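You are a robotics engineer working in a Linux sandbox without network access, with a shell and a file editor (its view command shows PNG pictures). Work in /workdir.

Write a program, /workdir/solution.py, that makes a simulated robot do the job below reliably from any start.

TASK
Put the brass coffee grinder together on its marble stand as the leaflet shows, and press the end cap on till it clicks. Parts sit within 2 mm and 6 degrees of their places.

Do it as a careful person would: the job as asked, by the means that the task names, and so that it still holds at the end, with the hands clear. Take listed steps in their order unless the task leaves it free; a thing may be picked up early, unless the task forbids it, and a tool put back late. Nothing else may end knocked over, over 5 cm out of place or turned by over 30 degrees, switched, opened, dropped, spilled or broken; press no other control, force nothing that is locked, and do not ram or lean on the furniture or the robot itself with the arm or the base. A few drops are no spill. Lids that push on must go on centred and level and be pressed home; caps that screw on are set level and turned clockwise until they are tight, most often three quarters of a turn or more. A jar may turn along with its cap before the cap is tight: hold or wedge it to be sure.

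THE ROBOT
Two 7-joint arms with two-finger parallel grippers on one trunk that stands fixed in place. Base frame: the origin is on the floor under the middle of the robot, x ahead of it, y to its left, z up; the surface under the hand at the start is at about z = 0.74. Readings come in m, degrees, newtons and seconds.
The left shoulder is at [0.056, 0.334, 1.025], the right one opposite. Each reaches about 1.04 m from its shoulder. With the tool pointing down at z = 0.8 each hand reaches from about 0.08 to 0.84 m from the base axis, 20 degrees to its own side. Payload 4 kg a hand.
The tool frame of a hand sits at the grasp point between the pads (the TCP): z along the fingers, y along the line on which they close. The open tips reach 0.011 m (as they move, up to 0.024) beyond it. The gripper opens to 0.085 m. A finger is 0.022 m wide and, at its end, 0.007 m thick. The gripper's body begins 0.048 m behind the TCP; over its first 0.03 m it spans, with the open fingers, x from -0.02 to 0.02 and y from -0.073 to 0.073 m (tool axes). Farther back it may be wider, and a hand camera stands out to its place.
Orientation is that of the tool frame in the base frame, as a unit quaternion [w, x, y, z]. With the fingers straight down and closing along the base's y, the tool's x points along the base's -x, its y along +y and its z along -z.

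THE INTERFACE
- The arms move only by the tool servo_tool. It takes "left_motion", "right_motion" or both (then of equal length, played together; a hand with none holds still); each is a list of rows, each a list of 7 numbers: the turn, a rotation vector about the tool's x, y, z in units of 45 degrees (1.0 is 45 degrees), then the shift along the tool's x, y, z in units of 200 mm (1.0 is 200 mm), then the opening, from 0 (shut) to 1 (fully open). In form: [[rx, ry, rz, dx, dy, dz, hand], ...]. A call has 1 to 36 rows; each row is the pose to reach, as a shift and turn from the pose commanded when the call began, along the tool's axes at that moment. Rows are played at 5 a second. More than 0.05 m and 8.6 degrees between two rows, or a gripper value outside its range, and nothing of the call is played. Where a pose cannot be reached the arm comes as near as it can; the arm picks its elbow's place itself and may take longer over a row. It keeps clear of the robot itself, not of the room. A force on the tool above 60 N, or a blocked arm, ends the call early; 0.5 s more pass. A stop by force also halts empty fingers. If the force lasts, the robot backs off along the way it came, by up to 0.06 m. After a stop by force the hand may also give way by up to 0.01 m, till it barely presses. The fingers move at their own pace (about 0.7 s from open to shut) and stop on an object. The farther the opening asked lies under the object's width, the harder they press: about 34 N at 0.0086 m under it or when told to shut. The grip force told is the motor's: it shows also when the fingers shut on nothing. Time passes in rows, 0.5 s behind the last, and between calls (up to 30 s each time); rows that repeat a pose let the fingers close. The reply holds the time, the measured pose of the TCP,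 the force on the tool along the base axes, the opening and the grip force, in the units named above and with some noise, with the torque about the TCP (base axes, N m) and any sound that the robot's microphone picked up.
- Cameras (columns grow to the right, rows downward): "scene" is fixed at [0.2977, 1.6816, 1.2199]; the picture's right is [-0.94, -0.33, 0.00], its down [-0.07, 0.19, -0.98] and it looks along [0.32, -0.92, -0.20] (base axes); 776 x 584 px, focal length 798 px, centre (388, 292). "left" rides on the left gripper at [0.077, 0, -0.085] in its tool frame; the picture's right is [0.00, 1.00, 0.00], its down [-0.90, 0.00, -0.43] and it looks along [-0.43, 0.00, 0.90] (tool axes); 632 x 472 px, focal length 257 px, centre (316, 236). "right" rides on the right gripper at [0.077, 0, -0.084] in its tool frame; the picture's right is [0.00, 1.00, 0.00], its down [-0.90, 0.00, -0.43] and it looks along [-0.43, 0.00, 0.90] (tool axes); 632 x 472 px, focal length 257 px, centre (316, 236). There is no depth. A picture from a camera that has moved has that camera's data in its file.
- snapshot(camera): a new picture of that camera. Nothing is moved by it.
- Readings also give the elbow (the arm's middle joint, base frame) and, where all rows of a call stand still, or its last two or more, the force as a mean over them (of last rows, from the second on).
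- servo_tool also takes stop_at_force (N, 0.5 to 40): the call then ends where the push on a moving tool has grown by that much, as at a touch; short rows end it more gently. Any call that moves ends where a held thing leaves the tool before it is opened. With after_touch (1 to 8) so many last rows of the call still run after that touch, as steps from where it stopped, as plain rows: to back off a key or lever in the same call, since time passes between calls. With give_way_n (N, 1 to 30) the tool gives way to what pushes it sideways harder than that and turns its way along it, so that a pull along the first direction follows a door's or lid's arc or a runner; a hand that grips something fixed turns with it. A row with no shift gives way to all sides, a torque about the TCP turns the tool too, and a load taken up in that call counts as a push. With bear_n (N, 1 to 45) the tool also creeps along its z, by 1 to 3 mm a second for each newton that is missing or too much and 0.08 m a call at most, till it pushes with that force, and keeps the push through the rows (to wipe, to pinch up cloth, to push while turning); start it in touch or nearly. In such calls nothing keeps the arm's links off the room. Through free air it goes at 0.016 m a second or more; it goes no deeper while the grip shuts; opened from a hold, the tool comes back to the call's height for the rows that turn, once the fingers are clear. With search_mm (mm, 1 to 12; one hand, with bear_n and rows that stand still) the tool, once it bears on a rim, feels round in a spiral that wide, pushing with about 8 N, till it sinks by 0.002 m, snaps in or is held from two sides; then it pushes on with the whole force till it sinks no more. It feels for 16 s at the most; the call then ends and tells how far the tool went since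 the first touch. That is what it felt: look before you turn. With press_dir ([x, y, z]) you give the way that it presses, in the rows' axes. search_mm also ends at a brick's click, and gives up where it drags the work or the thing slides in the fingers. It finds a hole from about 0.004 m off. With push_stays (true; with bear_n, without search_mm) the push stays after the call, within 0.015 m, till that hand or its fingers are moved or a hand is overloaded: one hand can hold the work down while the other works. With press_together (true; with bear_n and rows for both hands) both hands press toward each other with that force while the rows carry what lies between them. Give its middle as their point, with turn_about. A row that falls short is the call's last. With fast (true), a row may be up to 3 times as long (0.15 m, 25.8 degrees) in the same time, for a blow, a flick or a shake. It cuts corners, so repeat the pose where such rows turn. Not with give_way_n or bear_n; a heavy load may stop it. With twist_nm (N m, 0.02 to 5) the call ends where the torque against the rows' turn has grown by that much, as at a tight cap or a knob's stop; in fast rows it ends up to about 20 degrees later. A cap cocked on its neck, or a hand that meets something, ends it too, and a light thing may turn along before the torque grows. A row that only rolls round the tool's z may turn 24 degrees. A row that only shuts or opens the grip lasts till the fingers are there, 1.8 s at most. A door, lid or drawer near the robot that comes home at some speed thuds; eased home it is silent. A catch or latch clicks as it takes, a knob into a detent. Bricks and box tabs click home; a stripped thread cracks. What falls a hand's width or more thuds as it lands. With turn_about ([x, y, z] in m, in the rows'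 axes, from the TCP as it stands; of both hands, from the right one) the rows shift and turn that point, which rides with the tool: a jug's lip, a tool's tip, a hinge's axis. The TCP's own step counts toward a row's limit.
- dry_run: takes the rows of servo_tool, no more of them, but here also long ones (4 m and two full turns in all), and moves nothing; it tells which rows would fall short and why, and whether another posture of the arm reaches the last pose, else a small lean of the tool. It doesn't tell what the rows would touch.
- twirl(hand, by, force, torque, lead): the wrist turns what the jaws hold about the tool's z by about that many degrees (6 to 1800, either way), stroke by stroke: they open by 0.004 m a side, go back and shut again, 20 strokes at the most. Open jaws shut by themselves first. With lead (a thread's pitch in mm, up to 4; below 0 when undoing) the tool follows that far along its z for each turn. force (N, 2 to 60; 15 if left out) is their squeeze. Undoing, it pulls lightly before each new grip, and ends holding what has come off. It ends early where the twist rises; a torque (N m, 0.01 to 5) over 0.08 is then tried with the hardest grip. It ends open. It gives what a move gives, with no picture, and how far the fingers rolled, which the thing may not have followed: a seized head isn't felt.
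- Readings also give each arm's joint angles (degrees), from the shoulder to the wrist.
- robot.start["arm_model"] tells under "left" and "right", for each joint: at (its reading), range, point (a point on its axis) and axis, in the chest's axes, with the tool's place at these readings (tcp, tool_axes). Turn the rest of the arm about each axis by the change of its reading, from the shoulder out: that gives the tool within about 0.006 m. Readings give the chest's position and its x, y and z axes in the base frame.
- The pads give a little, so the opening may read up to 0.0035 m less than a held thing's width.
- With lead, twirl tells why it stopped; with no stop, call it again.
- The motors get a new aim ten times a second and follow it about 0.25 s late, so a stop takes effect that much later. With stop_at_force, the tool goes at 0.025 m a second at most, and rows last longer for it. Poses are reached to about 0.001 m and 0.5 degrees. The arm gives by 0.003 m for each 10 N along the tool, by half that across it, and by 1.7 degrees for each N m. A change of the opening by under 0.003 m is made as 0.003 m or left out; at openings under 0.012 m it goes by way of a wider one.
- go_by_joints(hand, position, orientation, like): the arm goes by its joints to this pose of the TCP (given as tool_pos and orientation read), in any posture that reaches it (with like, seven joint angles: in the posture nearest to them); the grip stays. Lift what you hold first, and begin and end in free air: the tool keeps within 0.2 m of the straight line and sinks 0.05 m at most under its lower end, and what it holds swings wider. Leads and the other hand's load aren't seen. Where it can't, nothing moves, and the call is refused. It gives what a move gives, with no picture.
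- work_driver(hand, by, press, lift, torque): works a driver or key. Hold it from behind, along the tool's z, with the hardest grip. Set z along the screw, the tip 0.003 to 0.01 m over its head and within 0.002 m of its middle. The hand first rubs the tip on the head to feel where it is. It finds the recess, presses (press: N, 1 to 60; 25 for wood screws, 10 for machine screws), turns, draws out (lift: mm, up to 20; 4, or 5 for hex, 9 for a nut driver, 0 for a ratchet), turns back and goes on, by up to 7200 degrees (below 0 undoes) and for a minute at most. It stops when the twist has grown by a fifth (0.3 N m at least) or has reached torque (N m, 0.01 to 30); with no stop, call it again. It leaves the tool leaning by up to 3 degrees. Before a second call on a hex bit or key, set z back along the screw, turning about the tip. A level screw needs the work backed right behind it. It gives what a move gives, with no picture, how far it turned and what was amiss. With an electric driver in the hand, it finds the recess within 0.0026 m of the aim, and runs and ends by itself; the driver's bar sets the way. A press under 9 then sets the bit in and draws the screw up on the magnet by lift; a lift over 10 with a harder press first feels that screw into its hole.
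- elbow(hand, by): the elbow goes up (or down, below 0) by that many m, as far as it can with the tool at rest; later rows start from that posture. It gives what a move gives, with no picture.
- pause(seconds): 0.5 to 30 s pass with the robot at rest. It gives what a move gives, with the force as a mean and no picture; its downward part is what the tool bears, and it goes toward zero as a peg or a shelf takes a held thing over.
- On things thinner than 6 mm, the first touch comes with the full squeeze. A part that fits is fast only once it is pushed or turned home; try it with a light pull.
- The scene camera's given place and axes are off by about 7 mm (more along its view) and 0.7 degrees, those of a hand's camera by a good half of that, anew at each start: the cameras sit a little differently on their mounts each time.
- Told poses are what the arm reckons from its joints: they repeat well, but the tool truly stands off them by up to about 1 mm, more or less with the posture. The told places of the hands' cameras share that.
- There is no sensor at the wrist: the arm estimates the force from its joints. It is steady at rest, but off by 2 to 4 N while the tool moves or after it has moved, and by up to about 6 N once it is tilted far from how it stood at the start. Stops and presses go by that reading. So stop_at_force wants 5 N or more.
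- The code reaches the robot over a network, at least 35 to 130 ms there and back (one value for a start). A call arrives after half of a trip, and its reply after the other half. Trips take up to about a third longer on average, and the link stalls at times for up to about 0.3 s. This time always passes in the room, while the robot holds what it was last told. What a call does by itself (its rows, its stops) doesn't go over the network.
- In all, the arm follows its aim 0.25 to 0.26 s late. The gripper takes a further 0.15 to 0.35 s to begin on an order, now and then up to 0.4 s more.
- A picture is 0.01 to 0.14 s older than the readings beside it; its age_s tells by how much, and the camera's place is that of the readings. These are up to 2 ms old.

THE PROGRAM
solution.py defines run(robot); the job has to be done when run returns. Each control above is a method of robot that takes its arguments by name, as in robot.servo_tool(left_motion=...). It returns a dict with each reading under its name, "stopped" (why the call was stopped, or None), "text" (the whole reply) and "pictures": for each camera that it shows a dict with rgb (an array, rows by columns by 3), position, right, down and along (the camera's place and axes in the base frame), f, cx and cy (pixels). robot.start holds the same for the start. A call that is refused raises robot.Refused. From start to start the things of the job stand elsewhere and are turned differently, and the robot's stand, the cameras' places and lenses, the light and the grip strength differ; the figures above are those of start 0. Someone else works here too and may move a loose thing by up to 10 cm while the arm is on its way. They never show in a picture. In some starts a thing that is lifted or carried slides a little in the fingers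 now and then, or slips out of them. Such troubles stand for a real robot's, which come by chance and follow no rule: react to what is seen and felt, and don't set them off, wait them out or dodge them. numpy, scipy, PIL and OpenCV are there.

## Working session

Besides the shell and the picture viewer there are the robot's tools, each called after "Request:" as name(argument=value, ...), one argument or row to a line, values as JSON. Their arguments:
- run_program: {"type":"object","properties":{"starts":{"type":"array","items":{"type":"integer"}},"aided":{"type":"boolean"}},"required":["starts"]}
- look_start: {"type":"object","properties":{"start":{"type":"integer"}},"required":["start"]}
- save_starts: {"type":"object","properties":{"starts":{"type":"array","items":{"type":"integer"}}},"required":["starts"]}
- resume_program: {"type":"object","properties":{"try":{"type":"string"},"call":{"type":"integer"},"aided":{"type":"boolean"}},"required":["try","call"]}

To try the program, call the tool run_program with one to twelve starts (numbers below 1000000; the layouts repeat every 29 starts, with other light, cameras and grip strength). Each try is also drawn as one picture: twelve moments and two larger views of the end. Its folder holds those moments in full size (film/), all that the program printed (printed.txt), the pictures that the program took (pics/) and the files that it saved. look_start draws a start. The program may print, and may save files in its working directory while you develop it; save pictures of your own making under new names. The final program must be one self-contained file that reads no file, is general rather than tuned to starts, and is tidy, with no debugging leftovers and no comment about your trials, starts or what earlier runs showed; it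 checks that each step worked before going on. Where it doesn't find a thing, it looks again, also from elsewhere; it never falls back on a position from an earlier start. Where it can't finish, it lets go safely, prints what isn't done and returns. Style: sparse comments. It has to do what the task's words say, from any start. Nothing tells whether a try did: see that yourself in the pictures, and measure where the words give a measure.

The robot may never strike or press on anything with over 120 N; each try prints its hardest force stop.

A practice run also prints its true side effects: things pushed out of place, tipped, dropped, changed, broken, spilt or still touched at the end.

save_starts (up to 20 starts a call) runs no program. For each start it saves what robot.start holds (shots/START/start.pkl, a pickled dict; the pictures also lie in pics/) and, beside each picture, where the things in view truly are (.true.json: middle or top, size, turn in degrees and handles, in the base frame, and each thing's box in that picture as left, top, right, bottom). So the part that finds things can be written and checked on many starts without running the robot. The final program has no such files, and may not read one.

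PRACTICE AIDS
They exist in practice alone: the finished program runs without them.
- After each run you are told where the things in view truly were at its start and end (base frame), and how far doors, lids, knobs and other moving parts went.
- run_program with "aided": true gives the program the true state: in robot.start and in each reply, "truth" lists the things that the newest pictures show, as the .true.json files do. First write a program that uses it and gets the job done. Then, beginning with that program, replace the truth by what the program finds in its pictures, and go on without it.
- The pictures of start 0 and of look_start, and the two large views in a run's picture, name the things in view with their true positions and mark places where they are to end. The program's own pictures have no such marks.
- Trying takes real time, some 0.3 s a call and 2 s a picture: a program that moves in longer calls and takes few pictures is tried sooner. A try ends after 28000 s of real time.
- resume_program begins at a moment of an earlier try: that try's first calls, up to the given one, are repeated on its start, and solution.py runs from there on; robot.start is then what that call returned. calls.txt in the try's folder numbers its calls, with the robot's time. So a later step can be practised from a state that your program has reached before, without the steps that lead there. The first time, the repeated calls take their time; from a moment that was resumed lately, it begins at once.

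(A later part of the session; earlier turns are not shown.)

```bash
cd /workdir && ls && wc -l src/*.py && cat build.sh && cat src/a_*.py src/b_*.py src/c_*.py
```

```text
aid.py
base.py
build.sh
dev.py
ed.py
ex1.py
ex2.py
ex3.py
grip.pkl
kin.py
learn_grip.py
meas.py
mock.py
mont.py
pics
runs
shots
solution.py
src
start0
t1.py
t10.py
t11.py
t12.py
t13.py
t14.py
t15.py
t16.py
t2.py
t3.py
t4.py
t5.py
t6.py
t7.py
t8.py
t9.py
tab.py
  106 src/a_geom.py
  131 src/b_view.py
  145 src/c_shapes.py
   95 src/d_parts.py
  170 src/e_fit.py
  119 src/f_arm.py
  222 src/g_rig.py
  147 src/h_plan.py
  133 src/i_find.py
  284 src/j_job.py
 1552 total
#!/bin/bash
# build.sh [final|log|aided]
cd /workdir
python - "$1" <<'P'
import glob,sys
s='\n\n'.join(open(f).read().strip('\n')+'\n' for f in sorted(glob.glob('src/[a-z]_*.py')))
if sys.argv[1]!='final': s+=f"\n\nAIDED = {sys.argv[1]=='aided'}\n"+open('aid.py').read()
open('solution.py','w').write(s); compile(s,'solution.py','exec'); print(s.count('\n'),'lines')
P
"""Assembles the brass coffee grinder on its marble stand.

Each hand camera is calibrated on its own fingers. Parts are found by colour and measured by
fitting their outlines; one hand sets a part while both cameras compare it with its seat.
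"""
import functools
import itertools

import cv2
import numpy as np
from scipy.spatial import ConvexHull
from scipy.spatial.transform import Rotation

MM = 0.001
EX, EY, EZ = np.eye(3)
CORNERS = np.array(list(itertools.product((-1, 1), repeat=3)))
HEADINGS = np.arange(-180, 180, 15)
TOOL_DOWN = np.diag([-1.0, 1.0, -1.0])


class Trouble(Exception):
    """A step did not work."""


def unit(v):
    return v / (np.linalg.norm(v, axis=-1, keepdims=True) + 1e-12)


def turn(rotvec):
    return Rotation.from_rotvec(rotvec).as_matrix()


def rotvec(R):
    return Rotation.from_matrix(R).as_rotvec()


def spin(axis, degrees):
    return turn(np.multiply.outer(np.radians(degrees), axis))


def angle(a, b):
    return float(np.degrees(np.arccos(np.clip(unit(a) @ unit(b), -1, 1))))


def swing(a, b):
    """The shortest turn that takes direction a to direction b."""
    axis = np.cross(a, b)
    return spin(unit(axis) if np.linalg.norm(axis) > 1e-9 else EX, angle(a, b))


def bearing(v):
    return float(np.degrees(np.arctan2(v[1], v[0])))


def wrap(degrees, period=360):
    return (degrees + period / 2) % period - period / 2


def ramp(x, low, high):
    return np.clip((x - low) / (high - low), 0, 1)


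def flat(v):
    return v * [1, 1, 0]


def toward(heading):
    return spin(EZ, heading) @ EX


def leaning(heading, lean):
    """Tool axes with the fingers leaning out toward the heading, the camera behind them."""
    return spin(EZ, heading) @ spin(EY, -lean) @ TOOL_DOWN


class Pose:
    def __init__(self, p=(0, 0, 0), R=np.eye(3)):
        self.p, self.R = np.array(p, float), np.array(R, float)

    def __matmul__(self, other):
        return Pose(self.to_world(other.p), self.R @ other.R)

    def __add__(self, shift):
        return Pose(self.p + shift, self.R)

    def inverse(self):
        return Pose(-self.p @ self.R, self.R.T)

    def to_world(self, points):
        return points @ self.R.T + self.p

    def to_local(self, points):
        return (points - self.p) @ self.R

    def blend(self, other, t):
        return Pose(self.p + t * (other.p - self.p), self.R @ turn(t * rotvec(self.R.T @ other.R)))

    @property
    def axis(self):
        return self.R[:, 2]

    @property
    def tilt(self):
        return angle(self.axis, EZ)


# Pictures and outline fitting

class View:
    """A picture with its camera's pose and whatever of the hands hides things in it."""

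    def __init__(self, picture, camera, hands=()):
        self.rgb = np.ascontiguousarray(picture["rgb"][..., :3])
        self.f = picture["f"]
        self.centre = np.array([picture["cx"], picture["cy"]]) - 0.5
        self.camera, self.hands = camera, list(hands)
        self.smooth = cv2.GaussianBlur(self.rgb.astype(np.float32), (0, 0), 0.6)
        self.fields, self.painted = {0: self.edge_field()}, {}

    def edge_field(self):
        """Edge direction as a doubled angle, of length one on a clear edge."""
        mix = np.array([[0.35, 0.4, 0.25], [1.2, -1.2, 0], [0.4, 0.6, -1.0]], np.float32)
        level = cv2.GaussianBlur(self.smooth, (0, 0), 4) + 12
        gx = cv2.Scharr(self.smooth, -1, 1, 0, scale=1 / 32) / level @ mix.T
        gy = cv2.Scharr(self.smooth, -1, 0, 1, scale=1 / 32) / level @ mix.T
        xx, yy, xy = (gx * gx).sum(2), (gy * gy).sum(2), (gx * gy).sum(2)
        nearby = cv2.GaussianBlur(cv2.dilate(xx + yy, np.ones((3, 3))), (0, 0), 1.0)
        return np.dstack([xx - yy, 2 * xy]) / (nearby + 0.04 ** 2)[..., None]

    def field(self, blur):
        if blur not in self.fields:
            self.fields[blur] = cv2.GaussianBlur(self.fields[0], (0, 0), blur)
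        return self.fields[blur]

    def pixel_rays(self):
        rows, columns = np.indices(self.rgb.shape[:2])
        return self.rays(np.dstack([columns, rows]))

    def hand_range(self):
        """For each pixel, how far away a hand blocks the view."""
        ranges = np.full(self.rgb.shape[:2], 9.0, np.float32)
        for tool, width in self.hands:
            eye, (centres, halves) = tool.to_local(self.camera.p), hand_boxes(width)
            own = np.linalg.norm(eye - MOUNT.p) < 0.03
            for centre, half in list(zip(centres, halves + 0.3 * MM))[:12 if own else None]:
                corners = tool.to_world(centre + half * CORNERS)
                if self.camera.to_local(corners)[:, 2].max() > 0:
                    uv = np.clip(self.project(corners), 0, 1000).astype(int)
                    window = np.s_[uv[:, 1].min():uv[:, 1].max() + 2, uv[:, 0].min():uv[:, 0].max() + 2]
                    enter, leave = box_span(eye, self.pixel_rays[window] @ tool.R, centre, half)
                    ranges[window] = np.minimum(ranges[window], np.where((enter < leave) & (leave > 0), enter, 9))
        return ranges

    def paints(self):
        """How much each pixel looks like each material, taking the table as the neutral colour."""
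        r, g, b = np.moveaxis(np.log(self.smooth + 6), 2, 0)
        colour = np.dstack([r - g, g - b, (r + g + b) / 3])
        ground = self.on_level(self.project(self.camera.p + self.pixel_rays[::6, ::6]), TABLE)
        table = (np.abs(ground[..., :2] - [0.62, 0]) < [0.27, 0.6]).all(-1) & (self.hand_range[::6, ::6] > 1)
        colour -= np.median(colour[::6, ::6][table | (table.sum() < 50)], 0)
        red, yellow, light = np.moveaxis(colour, 2, 0)
        vivid, hue = ramp(np.hypot(red, yellow), 0.15, 0.4), np.degrees(np.arctan2(yellow, red))

        def hued(middle, spread):
            return vivid * np.exp(-(wrap(hue - middle) / spread) ** 4)

        warm, grey = hued(40, 75), ramp(-red - yellow, -0.05, 0.35) * ramp(-red - yellow, 0.9, 0.6)
        dark = ramp(-light, -0.3, 1.5) * (1 - warm)
        return {"gold": hued(85, 32), "copper": hued(30, 24), "red": hued(-12, 22), "dark": dark,
                "blue": hued(-115, 40) * ramp(-red - yellow, 0.5, 0.8), "vivid": vivid * (1 - hued(-125, 30)),
                "light": light, "grey": grey, "white": grey * ramp(light, -0.9, -0.3)}

    def paint(self, mix):
        """A mix of paints and a weight that is zero on the hands, premultiplied."""
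        key = tuple(mix.items())
        if key not in self.painted:
            free = (self.hand_range > 1).astype(np.float32)
            mixed = sum(share * self.paints[name] for name, share in key)
            self.painted[key] = np.dstack([mixed * free, free]).astype(np.float32)
        return self.painted[key]

    def project(self, points):
        d = self.camera.to_local(points)
        return d[..., :2] / np.maximum(d[..., 2:], 1e-3) * self.f + self.centre

    def rays(self, uv):
        d = (np.asarray(uv, float) - self.centre) / self.f
        return unit(np.concatenate([d, np.ones_like(d[..., :1])], -1) @ self.camera.R.T)

    def on_level(self, uv, z):
        d = self.rays(uv)
        return self.camera.p + d * ((z - self.camera.p[2]) / np.minimum(d[..., 2:], -1e-3))

    def frames(self, uv, margin=3):
        return ((uv > margin) & (uv < np.array(self.rgb.shape[1::-1]) - margin)).all(-1)

    def edge_strength(self, uv, normals, blur=0):
        e = sample(self.field(blur), uv)
        nx, ny = normals[..., 0], normals[..., 1]
        return e[..., 0] * (nx * nx - ny * ny) + e[..., 1] * (2 * nx * ny)

    def nearest_edges(self, uv, normals, reach):
        """For each point, the offset along its normal to a like edge, and that edge's strength."""
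        steps = np.arange(-reach - 0.5, reach + 0.75, 0.5)
        s = self.edge_strength(uv[:, None] + steps[:, None] * normals[:, None], normals[:, None])
        mid = s[:, 1:-1]
        peaks = np.where((mid >= s[:, :-2]) & (mid >= s[:, 2:]), mid, 0)
        k = (peaks * np.exp(-(steps[1:-1] / reach) ** 2)).argmax(1)
        i = np.arange(len(uv))
        before, after = s[i, k], s[i, k + 2]
        vertex = 0.25 * (before - after) / np.minimum(before + after - 2 * mid[i, k], -1e-6)
        return steps[k + 1] + np.clip(vertex, -0.25, 0.25), np.clip(peaks[i, k], 0, 1)


def sample(image, uv):
    grid = np.ascontiguousarray(uv.reshape(len(uv) if uv.ndim > 2 else 1, -1, 2), np.float32)
    return cv2.remap(image, grid, None, cv2.INTER_LINEAR).reshape(uv.shape[:-1] + image.shape[2:])


def normals_of(uv, uv_ahead):
    return unit(uv_ahead - uv)[..., ::-1] * [1, -1]


def robust_step(J, offsets, weights, scale, pull):
    """One least-squares step in units of the prior's spread; pull is the way back to the prior."""
    step = np.zeros(J.shape[1])
    for k in (2.0, 1.4, 1.0):
        w = weights / (1 + ((offsets - J @ step) / (k * scale)) ** 2)
        w = w / (4 * scale) ** 2
        H = (J.T * w) @ J + np.eye(len(step))
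        step = np.linalg.solve(H, (J.T * w) @ offsets + pull)
    return step


# Shapes, given in mm

class Lathe:
    """A solid of revolution; its (radius, height) profile runs anticlockwise."""
    CELL = 0.2 * MM

    def __init__(self, profile, painted=(), at=(0, 0, 0)):
        self.profile, self.at = np.array(profile, float) * MM, np.array(at, float) * MM
        self.painted = np.array(painted, float).reshape(-1, 2) * MM
        self.sides = np.roll(self.profile, -1, 0) - self.profile
        self.faces = unit(self.sides)[:, ::-1] * [1, -1]
        radius, (low, high) = self.profile[:, 0].max(), (self.profile[:, 1].min(), self.profile[:, 1].max())
        self.centre = self.at + [0, 0, (low + high) / 2]
        self.half = np.array([radius, radius, (high - low) / 2])
        self.section = np.zeros((int(high / self.CELL) + 4, int(radius / self.CELL) + 3), np.uint8)
        cv2.fillPoly(self.section, [np.round(self.profile / self.CELL + [0, 1]).astype(np.int32)], 1)
        self.section = cv2.erode(self.section, np.ones((3, 3)))

    def contains(self, points):
        d = (points - self.at) / self.CELL
        row = np.clip(d[..., 2] + 1.5, 0, self.section.shape[0] - 1).astype(int)
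        column = np.minimum(np.hypot(d[..., 0], d[..., 1]) + 0.5, self.section.shape[1] - 1).astype(int)
        return self.section[row, column] > 0

    def outline(self, eye, spacing):
        """Points, tangents and weights of the rims and flanks that may show from the eye."""
        eye = eye - self.at
        reach, azimuth = np.hypot(*eye[:2]) + 1e-9, np.arctan2(eye[1], eye[0])
        rims = [(v, self.faces[i - 1], self.faces[i]) for i, v in enumerate(self.profile) if v[0] > 0]
        rims += [(v, EX[:2], EX[:2]) for v in self.painted]
        out = []
        for (r, z), a, b in rims:
            phi = np.linspace(0, 2 * np.pi, 2 * int(np.pi * r / spacing + 5), endpoint=False)
            ahead, above = reach * np.cos(phi) - r, eye[2] - z
            front_a, front_b = a[0] * ahead + a[1] * above > 0, b[0] * ahead + b[1] * above > 0
            crease = 0.6 if a @ b > 0.999 else 0.5 * np.sqrt(min(1, 1 - a @ b))
            weight = np.where(front_a & front_b, crease, 1.0 * (front_a != front_b))
            c, s = np.cos(phi + azimuth), np.sin(phi + azimuth)
            out.append(np.c_[r * c, r * s, z + 0 * c, -s, c, 0 * c, weight])
        for (r, z), side, face in zip(self.profile, self.sides, self.faces):
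            count = int(np.hypot(*side) / spacing + 0.5)
            cosine = (r - face[1] * (eye[2] - z) / face[0]) / reach if abs(face[0]) > 0.05 else 2
            if count and abs(cosine) < 1 and r + side[0] / 2 > 0:
                t = (np.arange(count)[:, None] + 0.5) / count
                for phi in azimuth + np.arccos(cosine) * np.array([-1, 1]):
                    plane = np.array([[np.cos(phi), np.sin(phi), 0], EZ])
                    out.append(np.c_[([r, z] + t * side) @ plane, np.tile(unit(side) @ plane, (count, 1)), 1 + 0 * t])
        out = np.vstack(out)
        out[:, :3] += self.at
        return out

    def hull(self, spacing):
        """Points on the outer faces and rims."""
        out = []
        for start, side, face in zip(self.profile, self.sides, self.faces):
            steps = np.linspace(0, 1, int(np.hypot(*side) / spacing + 2))[:, None]
            for r, z in start + steps * side if face[0] > -0.01 else []:
                phi = np.linspace(0, 2 * np.pi, int(2 * np.pi * r / spacing + 4), endpoint=False)
                out.append(np.c_[r * np.cos(phi), r * np.sin(phi), z + 0 * phi])
        return np.unique(np.vstack(out).round(6), axis=0) + self.at


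class Block:
    def __init__(self, low, high):
        low, high = np.array(low, float) * MM, np.array(high, float) * MM
        self.centre, self.half = (low + high) / 2, np.abs(high - low) / 2

    def contains(self, points):
        return (np.abs(points - self.centre) < self.half - 0.2 * MM).all(-1)

    def outline(self, eye, spacing):
        out = []
        for k, sa, sb in itertools.product(range(3), (-1, 1), (-1, 1)):
            along, a, b = np.eye(3)[k], np.eye(3)[k - 1] * sa, np.eye(3)[k - 2] * sb
            middle = self.centre + (a + b) * self.half
            fronts = int((eye - middle) @ a > 0) + int((eye - middle) @ b > 0)
            count = max(1, int(2 * self.half[k] / spacing))
            t = (2 * np.arange(count)[:, None] + 1) / count - 1
            out.append(np.c_[middle + t * along * self.half, np.tile(along, (count, 1)), (0, 1, 0.5)[fronts] + 0 * t])
        return np.vstack(out)

    def hull(self, spacing):
        return box_edges(self.centre, self.half, spacing)


def box_edges(centre, half, spacing):
    """Points along the edges of a box."""
    out = []
    for k in range(3):
        spans = [np.linspace(-1, 1, int(2 * half[k] / spacing + 2)) if i == k else (-1, 1) for i in range(3)]
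        out.append(np.array(list(itertools.product(*spans))))
    return centre + half * np.vstack(out)


def box_gap(points, centres, halves, far=0.05):
    """The least distance between points and boxes, negative inside, and no more than far."""
    low, high = (centres - halves).min(0) - far, (centres + halves).max(0) + far
    d = np.abs(points[((points > low) & (points < high)).all(1), None] - centres) - halves
    depth = d.max(2)
    d = d[depth < min(far, max(0, depth.min(initial=far)) * 1.8 + 1e-9)]
    return (np.linalg.norm(np.maximum(d, 0), axis=1) + np.minimum(d.max(1), 0)).min(initial=far)


def box_span(origin, directions, centre, half):
    """Where rays enter and leave a box, in lengths of their directions."""
    inverse = 1 / np.where(np.abs(directions) < 1e-9, 1e-9, directions)
    a, b = (centre - half - origin) * inverse, (centre + half - origin) * inverse
    return np.minimum(a, b).max(-1), np.maximum(a, b).min(-1)


class Shape:
    """A part in its own frame: z up its axis, the origin at its foot.

    paint: the mix of colours it shows; tip: another mix for its last solid;
    mark: a mix that is stronger at one height on its wall than at another.
    """

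    def __init__(self, name, *solids, paint=None, tip=None, mark=None):
        self.name, self.solids, self.mark = name, solids, mark
        self.radius = solids[0].half[0]
        self.height = max(s.centre[2] + s.half[2] for s in solids)
        self.hull = np.vstack([s.hull(4 * MM) for s in solids])
        self.middle = (self.hull.min(0) + self.hull.max(0)).round(3) / 2
        self.boxes = np.array([s.centre for s in solids]), np.array([s.half for s in solids])
        pieces = [h[ConvexHull(h).vertices] for h in (s.hull(7 * MM) for s in solids)]
        self.patches = [(paint, pieces[:-1]), (tip, pieces[-1:])] if tip else [(paint, pieces)]

    def hides(self, points, eye):
        hidden = np.zeros(len(points), bool)
        rays = unit(eye - points)
        for solid in self.solids:
            enter, leave = box_span(points, rays, solid.centre, solid.half)
            enter = np.maximum(enter, 0.4 * MM)
            met = np.flatnonzero((leave > enter) & ~hidden)
            if len(met):
                t = enter[met, None] + (leave - enter)[met, None] * np.linspace(0, 1, 40) ** 1.5
                hidden[met] = solid.contains(points[met, None] + t[..., None] * rays[met, None]).any(1)
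        return hidden

    def outline(self, eye, spacing):
        out = np.vstack([s.outline(eye, spacing) for s in self.solids])
        out = out[out[:, 6] > 0.1]
        return out[~self.hides(out[:, :3], eye)]
```

```bash
cd /workdir && cat src/d_*.py src/e_*.py
```

```text
def bearing_solids(bore):
    rim = Lathe([(16, 0), (18.2, 0), (19.2, 1), (19.2, 6), (23, 6), (23, 12), (19.2, 12), (19.2, 15.2),
                 (18.4, 16), (16, 16)])
    return rim, Lathe([(bore, 0), (7.5, 0), (7.5, 16), (bore + 1.4, 16), (bore, 14.6)])


STAND = Shape("marble stand", Lathe(
    [(0, 0), (62, 0), (62, 27), (59.5, 30), (25.3, 30), (23.4, 28), (23.4, 12), (0, 12)]), paint=dict(white=1))
CUP = Shape("cup", Lathe(
    [(0, 0), (21, 0), (23, 2.5), (23, 50), (20, 50), (20, 3), (0, 3)], painted=[(23, 23.5), (23, 44.5)]),
    paint=dict(gold=0.8, blue=1.2), mark=(dict(blue=0.4), 35, 15))
BLACK = Shape("black bearing", *bearing_solids(3.6), paint=dict(dark=1.4))
SPINDLE = Shape("spindle", Lathe([(0, 0), (1.8, 0), (3, 1.2), (3, 14), (13, 14), (6, 34), (4, 35), (0, 35)]), Lathe(
    [(0, 35), (4, 35), (4, 126), (2.5, 126), (2.5, 147), (1.5, 148), (0, 148)]),
    Block((-2.8, -2.8, 126), (2.8, 2.8, 138.5)), paint=dict(dark=2.2, grey=0.5))
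RING = Shape("burr ring", Lathe(
    [(20, 0), (22.8, 0), (22.8, 18), (18.8, 18), (18.8, 24), (14.5, 24), (10.5, 18), (14.5, 3.5), (20, 3.5)]),
    paint=dict(grey=0.9, dark=0.8))
BARREL = Shape("barrel", Lathe([(20, 0), (23, 0), (23, 62), (20, 62)]),
               paint=dict(gold=0.9, blue=-2), mark=(dict(light=0.4), 27, 35))
COPPER = Shape("copper bearing", *bearing_solids(4.6), paint=dict(copper=1.2))
LID = Shape("lid", Lathe(
    [(20, 0), (23, 0), (23, 4.5), (20, 11), (14.5, 15.5), (9.3, 18), (9.3, 20), (8, 21), (4.5, 21), (4.5, 15),
     (20, 6)]), paint=dict(gold=1, blue=-2))
COLLAR = Shape("red collar", Lathe([(5.7, 0), (9.3, 0), (9.3, 8), (4.5, 8), (4.5, 1.2)]), paint=dict(red=1.2))
CRANK = Shape("crank", Lathe([(3.5, 0), (9, 0), (9, 10), (3.5, 10)]), Block((7, -5, 0), (72, 5, 3)),
              Lathe([(0, 3), (6, 3), (8, 10), (8, 24), (4, 29), (0, 29)], at=(65, 0, 0)),
              paint=dict(gold=0.9), tip=dict(dark=0.8))
CAP = Shape("end cap", Lathe([(2.6, 0), (7.8, 0), (7.8, 12), (4, 18), (0, 18), (0, 10), (2.6, 10)]),
            paint=dict(dark=1.5))
ORDER = [STAND, CUP, BLACK, SPINDLE, RING, BARREL, COPPER, LID, COLLAR, CRANK, CAP]
BOARD = Shape("board", Block((-165, -415, 0), (165, 415, 12)))
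HOLDER = Shape("holder", Lathe([(3.5, 0), (16, 0), (16, 15), (3.5, 15)]))
HOLDER_ON_BOARD = Pose([-0.015, -0.16, BOARD.height])
TABLE = 0.74
FULL_OPEN = 0.085


class Step:
    """How a part is taken and where it goes. Lengths in mm; seat and entry count from the stand's foot.

    band: the stretch of its axis that can be gripped; lowest: how far down the pads may reach
    when it is seated; entry: the height of its foot when it first meets the guide; drop: how far
    over its seat it is let go; period: after how many degrees it looks the same.
    """

    def __init__(self, part, width, band, lowest, guide, seat, entry, drop=0.5, period=0, lean=30):
        self.part, self.guide, self.period, self.lean = part, guide, period, lean
        self.width, self.band, self.lowest = width * MM, np.array(band) * MM, lowest * MM
        self.seat, self.entry, self.drop = seat * MM, entry * MM, drop * MM
        self.wide = min(FULL_OPEN, self.width + 0.026)


STEPS = [
    Step(CUP, 46, (24, 50), 20, STAND, 12, 30),
    Step(BLACK, 46, (6, 12), 4.5, CUP, 56, 62, drop=2),
    Step(SPINDLE, 8, (70, 110), 60, BLACK, 58, 72, period=90, lean=45),
    Step(RING, 46, (0, 18), 1.5, BLACK, 68, 72),
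    Step(BARREL, 46, (20, 58), 10, RING, 86, 92, lean=45),
    Step(COPPER, 46, (6, 12), 4.5, SPINDLE, 142, 206, drop=2),
    Step(LID, 46, (0, 4.5), 1, SPINDLE, 154, 206, lean=10),
    Step(COLLAR, 18.6, (0, 8), 1, SPINDLE, 175, 206),
    Step(CRANK, 18, (0, 10), 1, SPINDLE, 184, 206, period=360),
    Step(CAP, 15.6, (0, 12), 2, SPINDLE, 196, 206, lean=0)]

# Straight edges of one open finger and the palm, in the tool frame
FINGER_EDGES = np.array([
    [[-11, 42.5, 7.5], [-11, 42.5, -25.5]], [[6.6, 42.5, 11], [-4.6, 42.5, 11]],
    [[9.47, 42.83, 9.25], [9.72, 49.45, 9.03]], [[11, 48.75, 5.8], [11, 48.88, -25.2]],
    [[11, 43.7, 6.3], [11, 43.7, -25.3]], [[11, 44.7, -26.45], [11, 48.9, -26.5]],
    [[16.66, 28.71, -49.53], [17.2, 19.45, -60.34]], [[17.05, 37.7, -57.06], [16.96, 30.33, -65.72]],
    [[10.11, 8.02, -48.29], [10.19, 14.97, -48.32]], [[10.3, 0.6, -50.29], [10.13, 5.81, -48.84]],
    [[11.84, 73.19, -42.65], [11.91, 71.8, -53.08]]]) * MM
MOUNT = Pose([0.0768, 0, -0.0845], spin(EY, -25.46) @ spin(EZ, 90))


def fingertip(width):
    """How far the pads reach beyond the TCP at this opening."""
    return np.sqrt(0.0572 ** 2 - (width / 2 - 0.005) ** 2) - 0.0322


def hand_boxes(width):
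    """The hand as boxes in the tool frame (centres, half sizes); the first two are the pads."""
    y, z = width / 2 / MM, fingertip(width) / MM
    finger = [(-11, 11, y, y + 7, z - 37.5, z), (-8, 8, y + 7, y + 13, z - 38, z - 4),
              (-19.5, 19.5, y + 1, y + 16, z - 52, z - 37), (-14, 14, y + 10, y + 32, z - 60, z - 38),
              (-19.5, 19.5, 0.5 * y + 3, 0.7 * y + 42, -92, z - 52)]
    boxes = [b for x0, x1, y0, y1, z0, z1 in finger for b in ((x0, x1, y0, y1, z0, z1), (x0, x1, -y1, -y0, z0, z1))]
    boxes += [(-11, 11, -30, 30, -70, -48), (-19.5, 19.5, -40, 40, -100, -66), (-38, 38, -38, 38, -200, -100),
              (-45, 45, -45, 45, -330, -200), (-53, -30, -18, 18, -119, -83), (30, 76, -46, 46, -166, -140),
              (30, 70, -5, 5, -124, -100), (66, 97, -12, 12, -113, -82)]
    boxes = np.array(boxes).reshape(-1, 3, 2) * MM
    return boxes.mean(2), (boxes[..., 1] - boxes[..., 0]) / 2


def calibrate(views):
    """The camera's true place on its hand, from pictures of the open fingers."""
    t = np.linspace(0, 1, 10)[:, None]
    edges = np.vstack([FINGER_EDGES, FINGER_EDGES * [1, -1, 1]])
    points = np.vstack([a + t * (b - a) for a, b in edges])
    ahead = points + np.repeat(unit(edges[:, 1] - edges[:, 0]), len(t), 0) * 1e-4
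    spread = np.r_[4 * MM * np.ones(3), np.radians([0.3, 0.3, 0.3])]

    def mount(x):
        return MOUNT @ Pose(MOUNT.R.T @ (x * spread)[:3], turn((x * spread)[3:]))

    def project(x, p):
        d = mount(x).to_local(p)
        return d[..., :2] / d[..., 2:] * views[0].f + views[0].centre

    x = np.zeros(6)
    shifts = np.array(list(itertools.product(*[np.arange(-12, 12.1, 1.25)] * 2, range(-14, 15, 2)))) * MM
    normals = normals_of(project(x, points), project(x, ahead))
    uv = project(x, points[::2] - shifts[:, None])
    x[:3] = shifts[sum(v.edge_strength(uv, normals[::2], 2).mean(1) for v in views).argmax()] / spread[:3]
    for reach in (5, 3, 2, 2, 1.5, 1.5):
        uv = project(x, points)
        normals = normals_of(uv, project(x, ahead))
        J = np.stack([((project(x + 1e-3 * e, points) - uv) * normals).sum(1) * 1e3 for e in np.eye(6)], 1)
        offsets, strength = np.hstack([v.nearest_edges(uv, normals, reach) for v in views])
        weights = strength * np.tile(views[0].frames(uv), len(views))
        x = x + robust_step(np.tile(J, (len(views), 1)), offsets, weights, reach / 5, -x)
    return mount(x), float(np.mean(weights * (np.abs(offsets) < 0.6)))


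def in_sight(view, points, others=()):
    """Which points lie in the picture with no hand or other thing before them."""
    uv = view.project(points)
    seen = view.frames(uv) & (view.camera.to_local(points)[:, 2] > 0.02)
    u, v = np.rint(uv[seen]).astype(int).T
    seen[seen] = np.linalg.norm(points[seen] - view.camera.p, axis=1) < view.hand_range[v, u]
    for shape, pose in others:
        seen[seen] = ~shape.hides(pose.to_local(points[seen]), pose.to_local(view.camera.p))
    return seen


def visible_outline(view, shape, pose, others=(), spacing=1.5):
    """World points, picture normals and weights of a part's outline."""
    eye = pose.to_local(view.camera.p)
    out = shape.outline(eye, spacing * np.linalg.norm(eye - shape.middle) / view.f)
    points, tangents = pose.to_world(out[:, :3]), out[:, 3:6] @ pose.R.T
    seen = in_sight(view, points, others)
    points, tangents = points[seen], tangents[seen]
    uv, ahead = view.project(points), view.project(points + 1e-4 * tangents)
    length = np.linalg.norm(ahead - uv, axis=1) * np.linalg.norm(points - view.camera.p, axis=1) / (1e-4 * view.f)
    return points, normals_of(uv, ahead), out[seen, 6] * np.minimum(length, 1)


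def freedom(shift, tilt, yaw=0.0, axes=np.eye(3)):
    """The motions a fit may use, one spread each: shifts (mm) and turns (degrees) along the axes."""
    spreads = np.r_[np.ones(3) * shift * MM, np.radians(np.r_[np.ones(2) * tilt, yaw])]
    return (np.kron(np.eye(2), axes.T) * spreads[:, None])[spreads > 0]


def moved(pose, twist, pivot):
    R = turn(twist[3:])
    return Pose(pivot + R @ (pose.p - pivot) + twist[:3], R @ pose.R)


def support(views, shape, pose, others=()):
    """The share of the outline that lies on edges, for each view that shows enough of it."""
    shares = []
    for view in views:
        points, normals, weights = visible_outline(view, shape, pose, others)
        if weights.sum() > 8:
            offsets, strength = view.nearest_edges(view.project(points), normals, 1.5)
            shares.append(np.average(strength * np.exp(-(offsets / 1.2) ** 2), weights=weights))
    return shares


def fit(views, shape, pose, free, others=(), reaches=(4, 3, 2, 1.5), pivot=None, prior=None):
    """Pulls a part's outline onto the edges in the views; returns its pose."""
    pivot, prior = shape.middle if pivot is None else pivot, prior or pose
    off = np.r_[pose.to_world(pivot) - prior.to_world(pivot), rotvec(pose.R @ prior.R.T)]
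    x = np.linalg.lstsq(free.T, off, rcond=None)[0]
    for reach in reaches:
        centre, rows = pose.to_world(pivot), []
        for view in views:
            points, normals, weights = visible_outline(view, shape, pose, others)
            if len(points):
                uv = view.project(points)
                motion = free[:, None, :3] + np.cross(free[:, None, 3:], points - centre)
                J = ((view.project(points + 1e-3 * motion) - uv) * normals).sum(-1).T * 1e3
                offsets, strength = view.nearest_edges(uv, normals, reach)
                rows.append(np.c_[J, offsets, weights * strength])
        if not rows:
            break
        rows = np.vstack(rows)
        step = robust_step(rows[:, :-2], rows[:, -2], rows[:, -1], reach / 3, -x)
        x, pose = x + step, moved(pose, step @ free, centre)
    return pose


def slide(views, shape, pose, shifts, others=(), blur=1.0):
    """How well the outline meets edges at each of the shifts."""
    total, weight = np.zeros(len(shifts)), 1e-6
    for view in views:
        points, normals, weights = visible_outline(view, shape, pose, others, 2.5)
        if len(points):
            total += view.edge_strength(view.project(points + shifts[:, None]), normals, blur) @ weights
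            weight += weights.sum()
    return total / weight


def sweep(views, points, tangents, shifts, blur):
    """Like slide, for a figure that looks the same from anywhere and shifts of any length."""
    points, total, weight = points + shifts[..., None, :], 0, 3
    for view in views:
        uv = view.project(points)
        seen = sample(view.hand_range, uv) > 8
        normals = normals_of(uv, view.project(points + tangents * MM))
        total, weight = total + (view.edge_strength(uv, normals, blur) * seen).sum(-1), weight + seen.sum(-1)
    return total / weight


def contrast(views, shape, pose, shifts):
    """How much more of the part's colours lies within its silhouette than around it, at each shift."""
    total, weight, middle = np.zeros(len(shifts)), 0.1, pose.to_world(shape.middle)
    for view, (mix, pieces) in itertools.product(views, shape.patches):
        pieces = [view.project(pose.to_world(piece)) for piece in pieces]
        low, high = np.vstack(pieces).min(0), np.vstack(pieces).max(0)
        if (high - low).max() > 600:
            continue
        cell = min(np.sqrt((high - low).prod()) / 16, 2.5)
        mask = np.zeros(((high - low)[::-1] / cell + 10).astype(int), np.uint8)
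        for piece in pieces:
            cv2.fillConvexPoly(mask, cv2.convexHull(np.rint((piece - low) / cell + 4).astype(np.int32)), 1)
        offsets = low - 4 * cell + view.project(middle + shifts)[:, None] - view.project(middle)
        means, shares = [], []
        for region in (mask, cv2.dilate(mask, np.ones((7, 7))) - mask):
            uv = np.argwhere(region)[:, ::-1] * cell
            paint, free = sample(view.paint(mix), offsets + uv[::len(uv) // 150 + 1]).mean(1).T
            means, shares = means + [paint / (free + 1e-3)], shares + [free]
        share = ramp(np.minimum(*shares), 0.3, 1) * (0.3 / np.linalg.norm(middle - view.camera.p)) ** 2
        total, weight = total + share * (means[0] - means[1]), weight + share / len(shape.patches)
    return total / weight


def marking(views, shape, pose):
    """Above zero where the part's wall shows its mark the right way up."""
    if not shape.mark:
        return 0
    (mix, *heights), around, total, weight = shape.mark, toward(np.arange(0, 360, 4)), 0, 1
    rings = pose.to_world(np.array([around * shape.radius + height * MM * EZ for height in heights]))
    for view in views:
        facing = ramp((unit(view.camera.p - rings[0]) * (around @ pose.R.T)).sum(1), 0.2, 0.6)
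        facing *= in_sight(view, rings[0]) & in_sight(view, rings[1])
        strong, weak = sample(view.paint(mix), view.project(rings))[..., 0]
        total, weight = total + facing @ (strong - weak), weight + facing.sum()
    return total / weight


def likeness(views, shape, pose, others=()):
    """How much the pictures show the part at this pose, by edges and colours; near one at best."""
    shares = support(views, shape, pose, others)
    colours = contrast(views, shape, pose, np.zeros((1, 3)))[0]
    return np.sum(shares) / (len(shares) + 0.1) + 0.7 * min(colours, 0.8) + marking(views, shape, pose)


def grid(half, step, axes=np.eye(3)):
    """Shifts within half (mm, for each axis) at the given step (mm)."""
    spans = [np.arange(-int(h / step), int(h / step) + 1) * step for h in half]
    return np.array(list(itertools.product(*spans))) * MM @ axes.T
```

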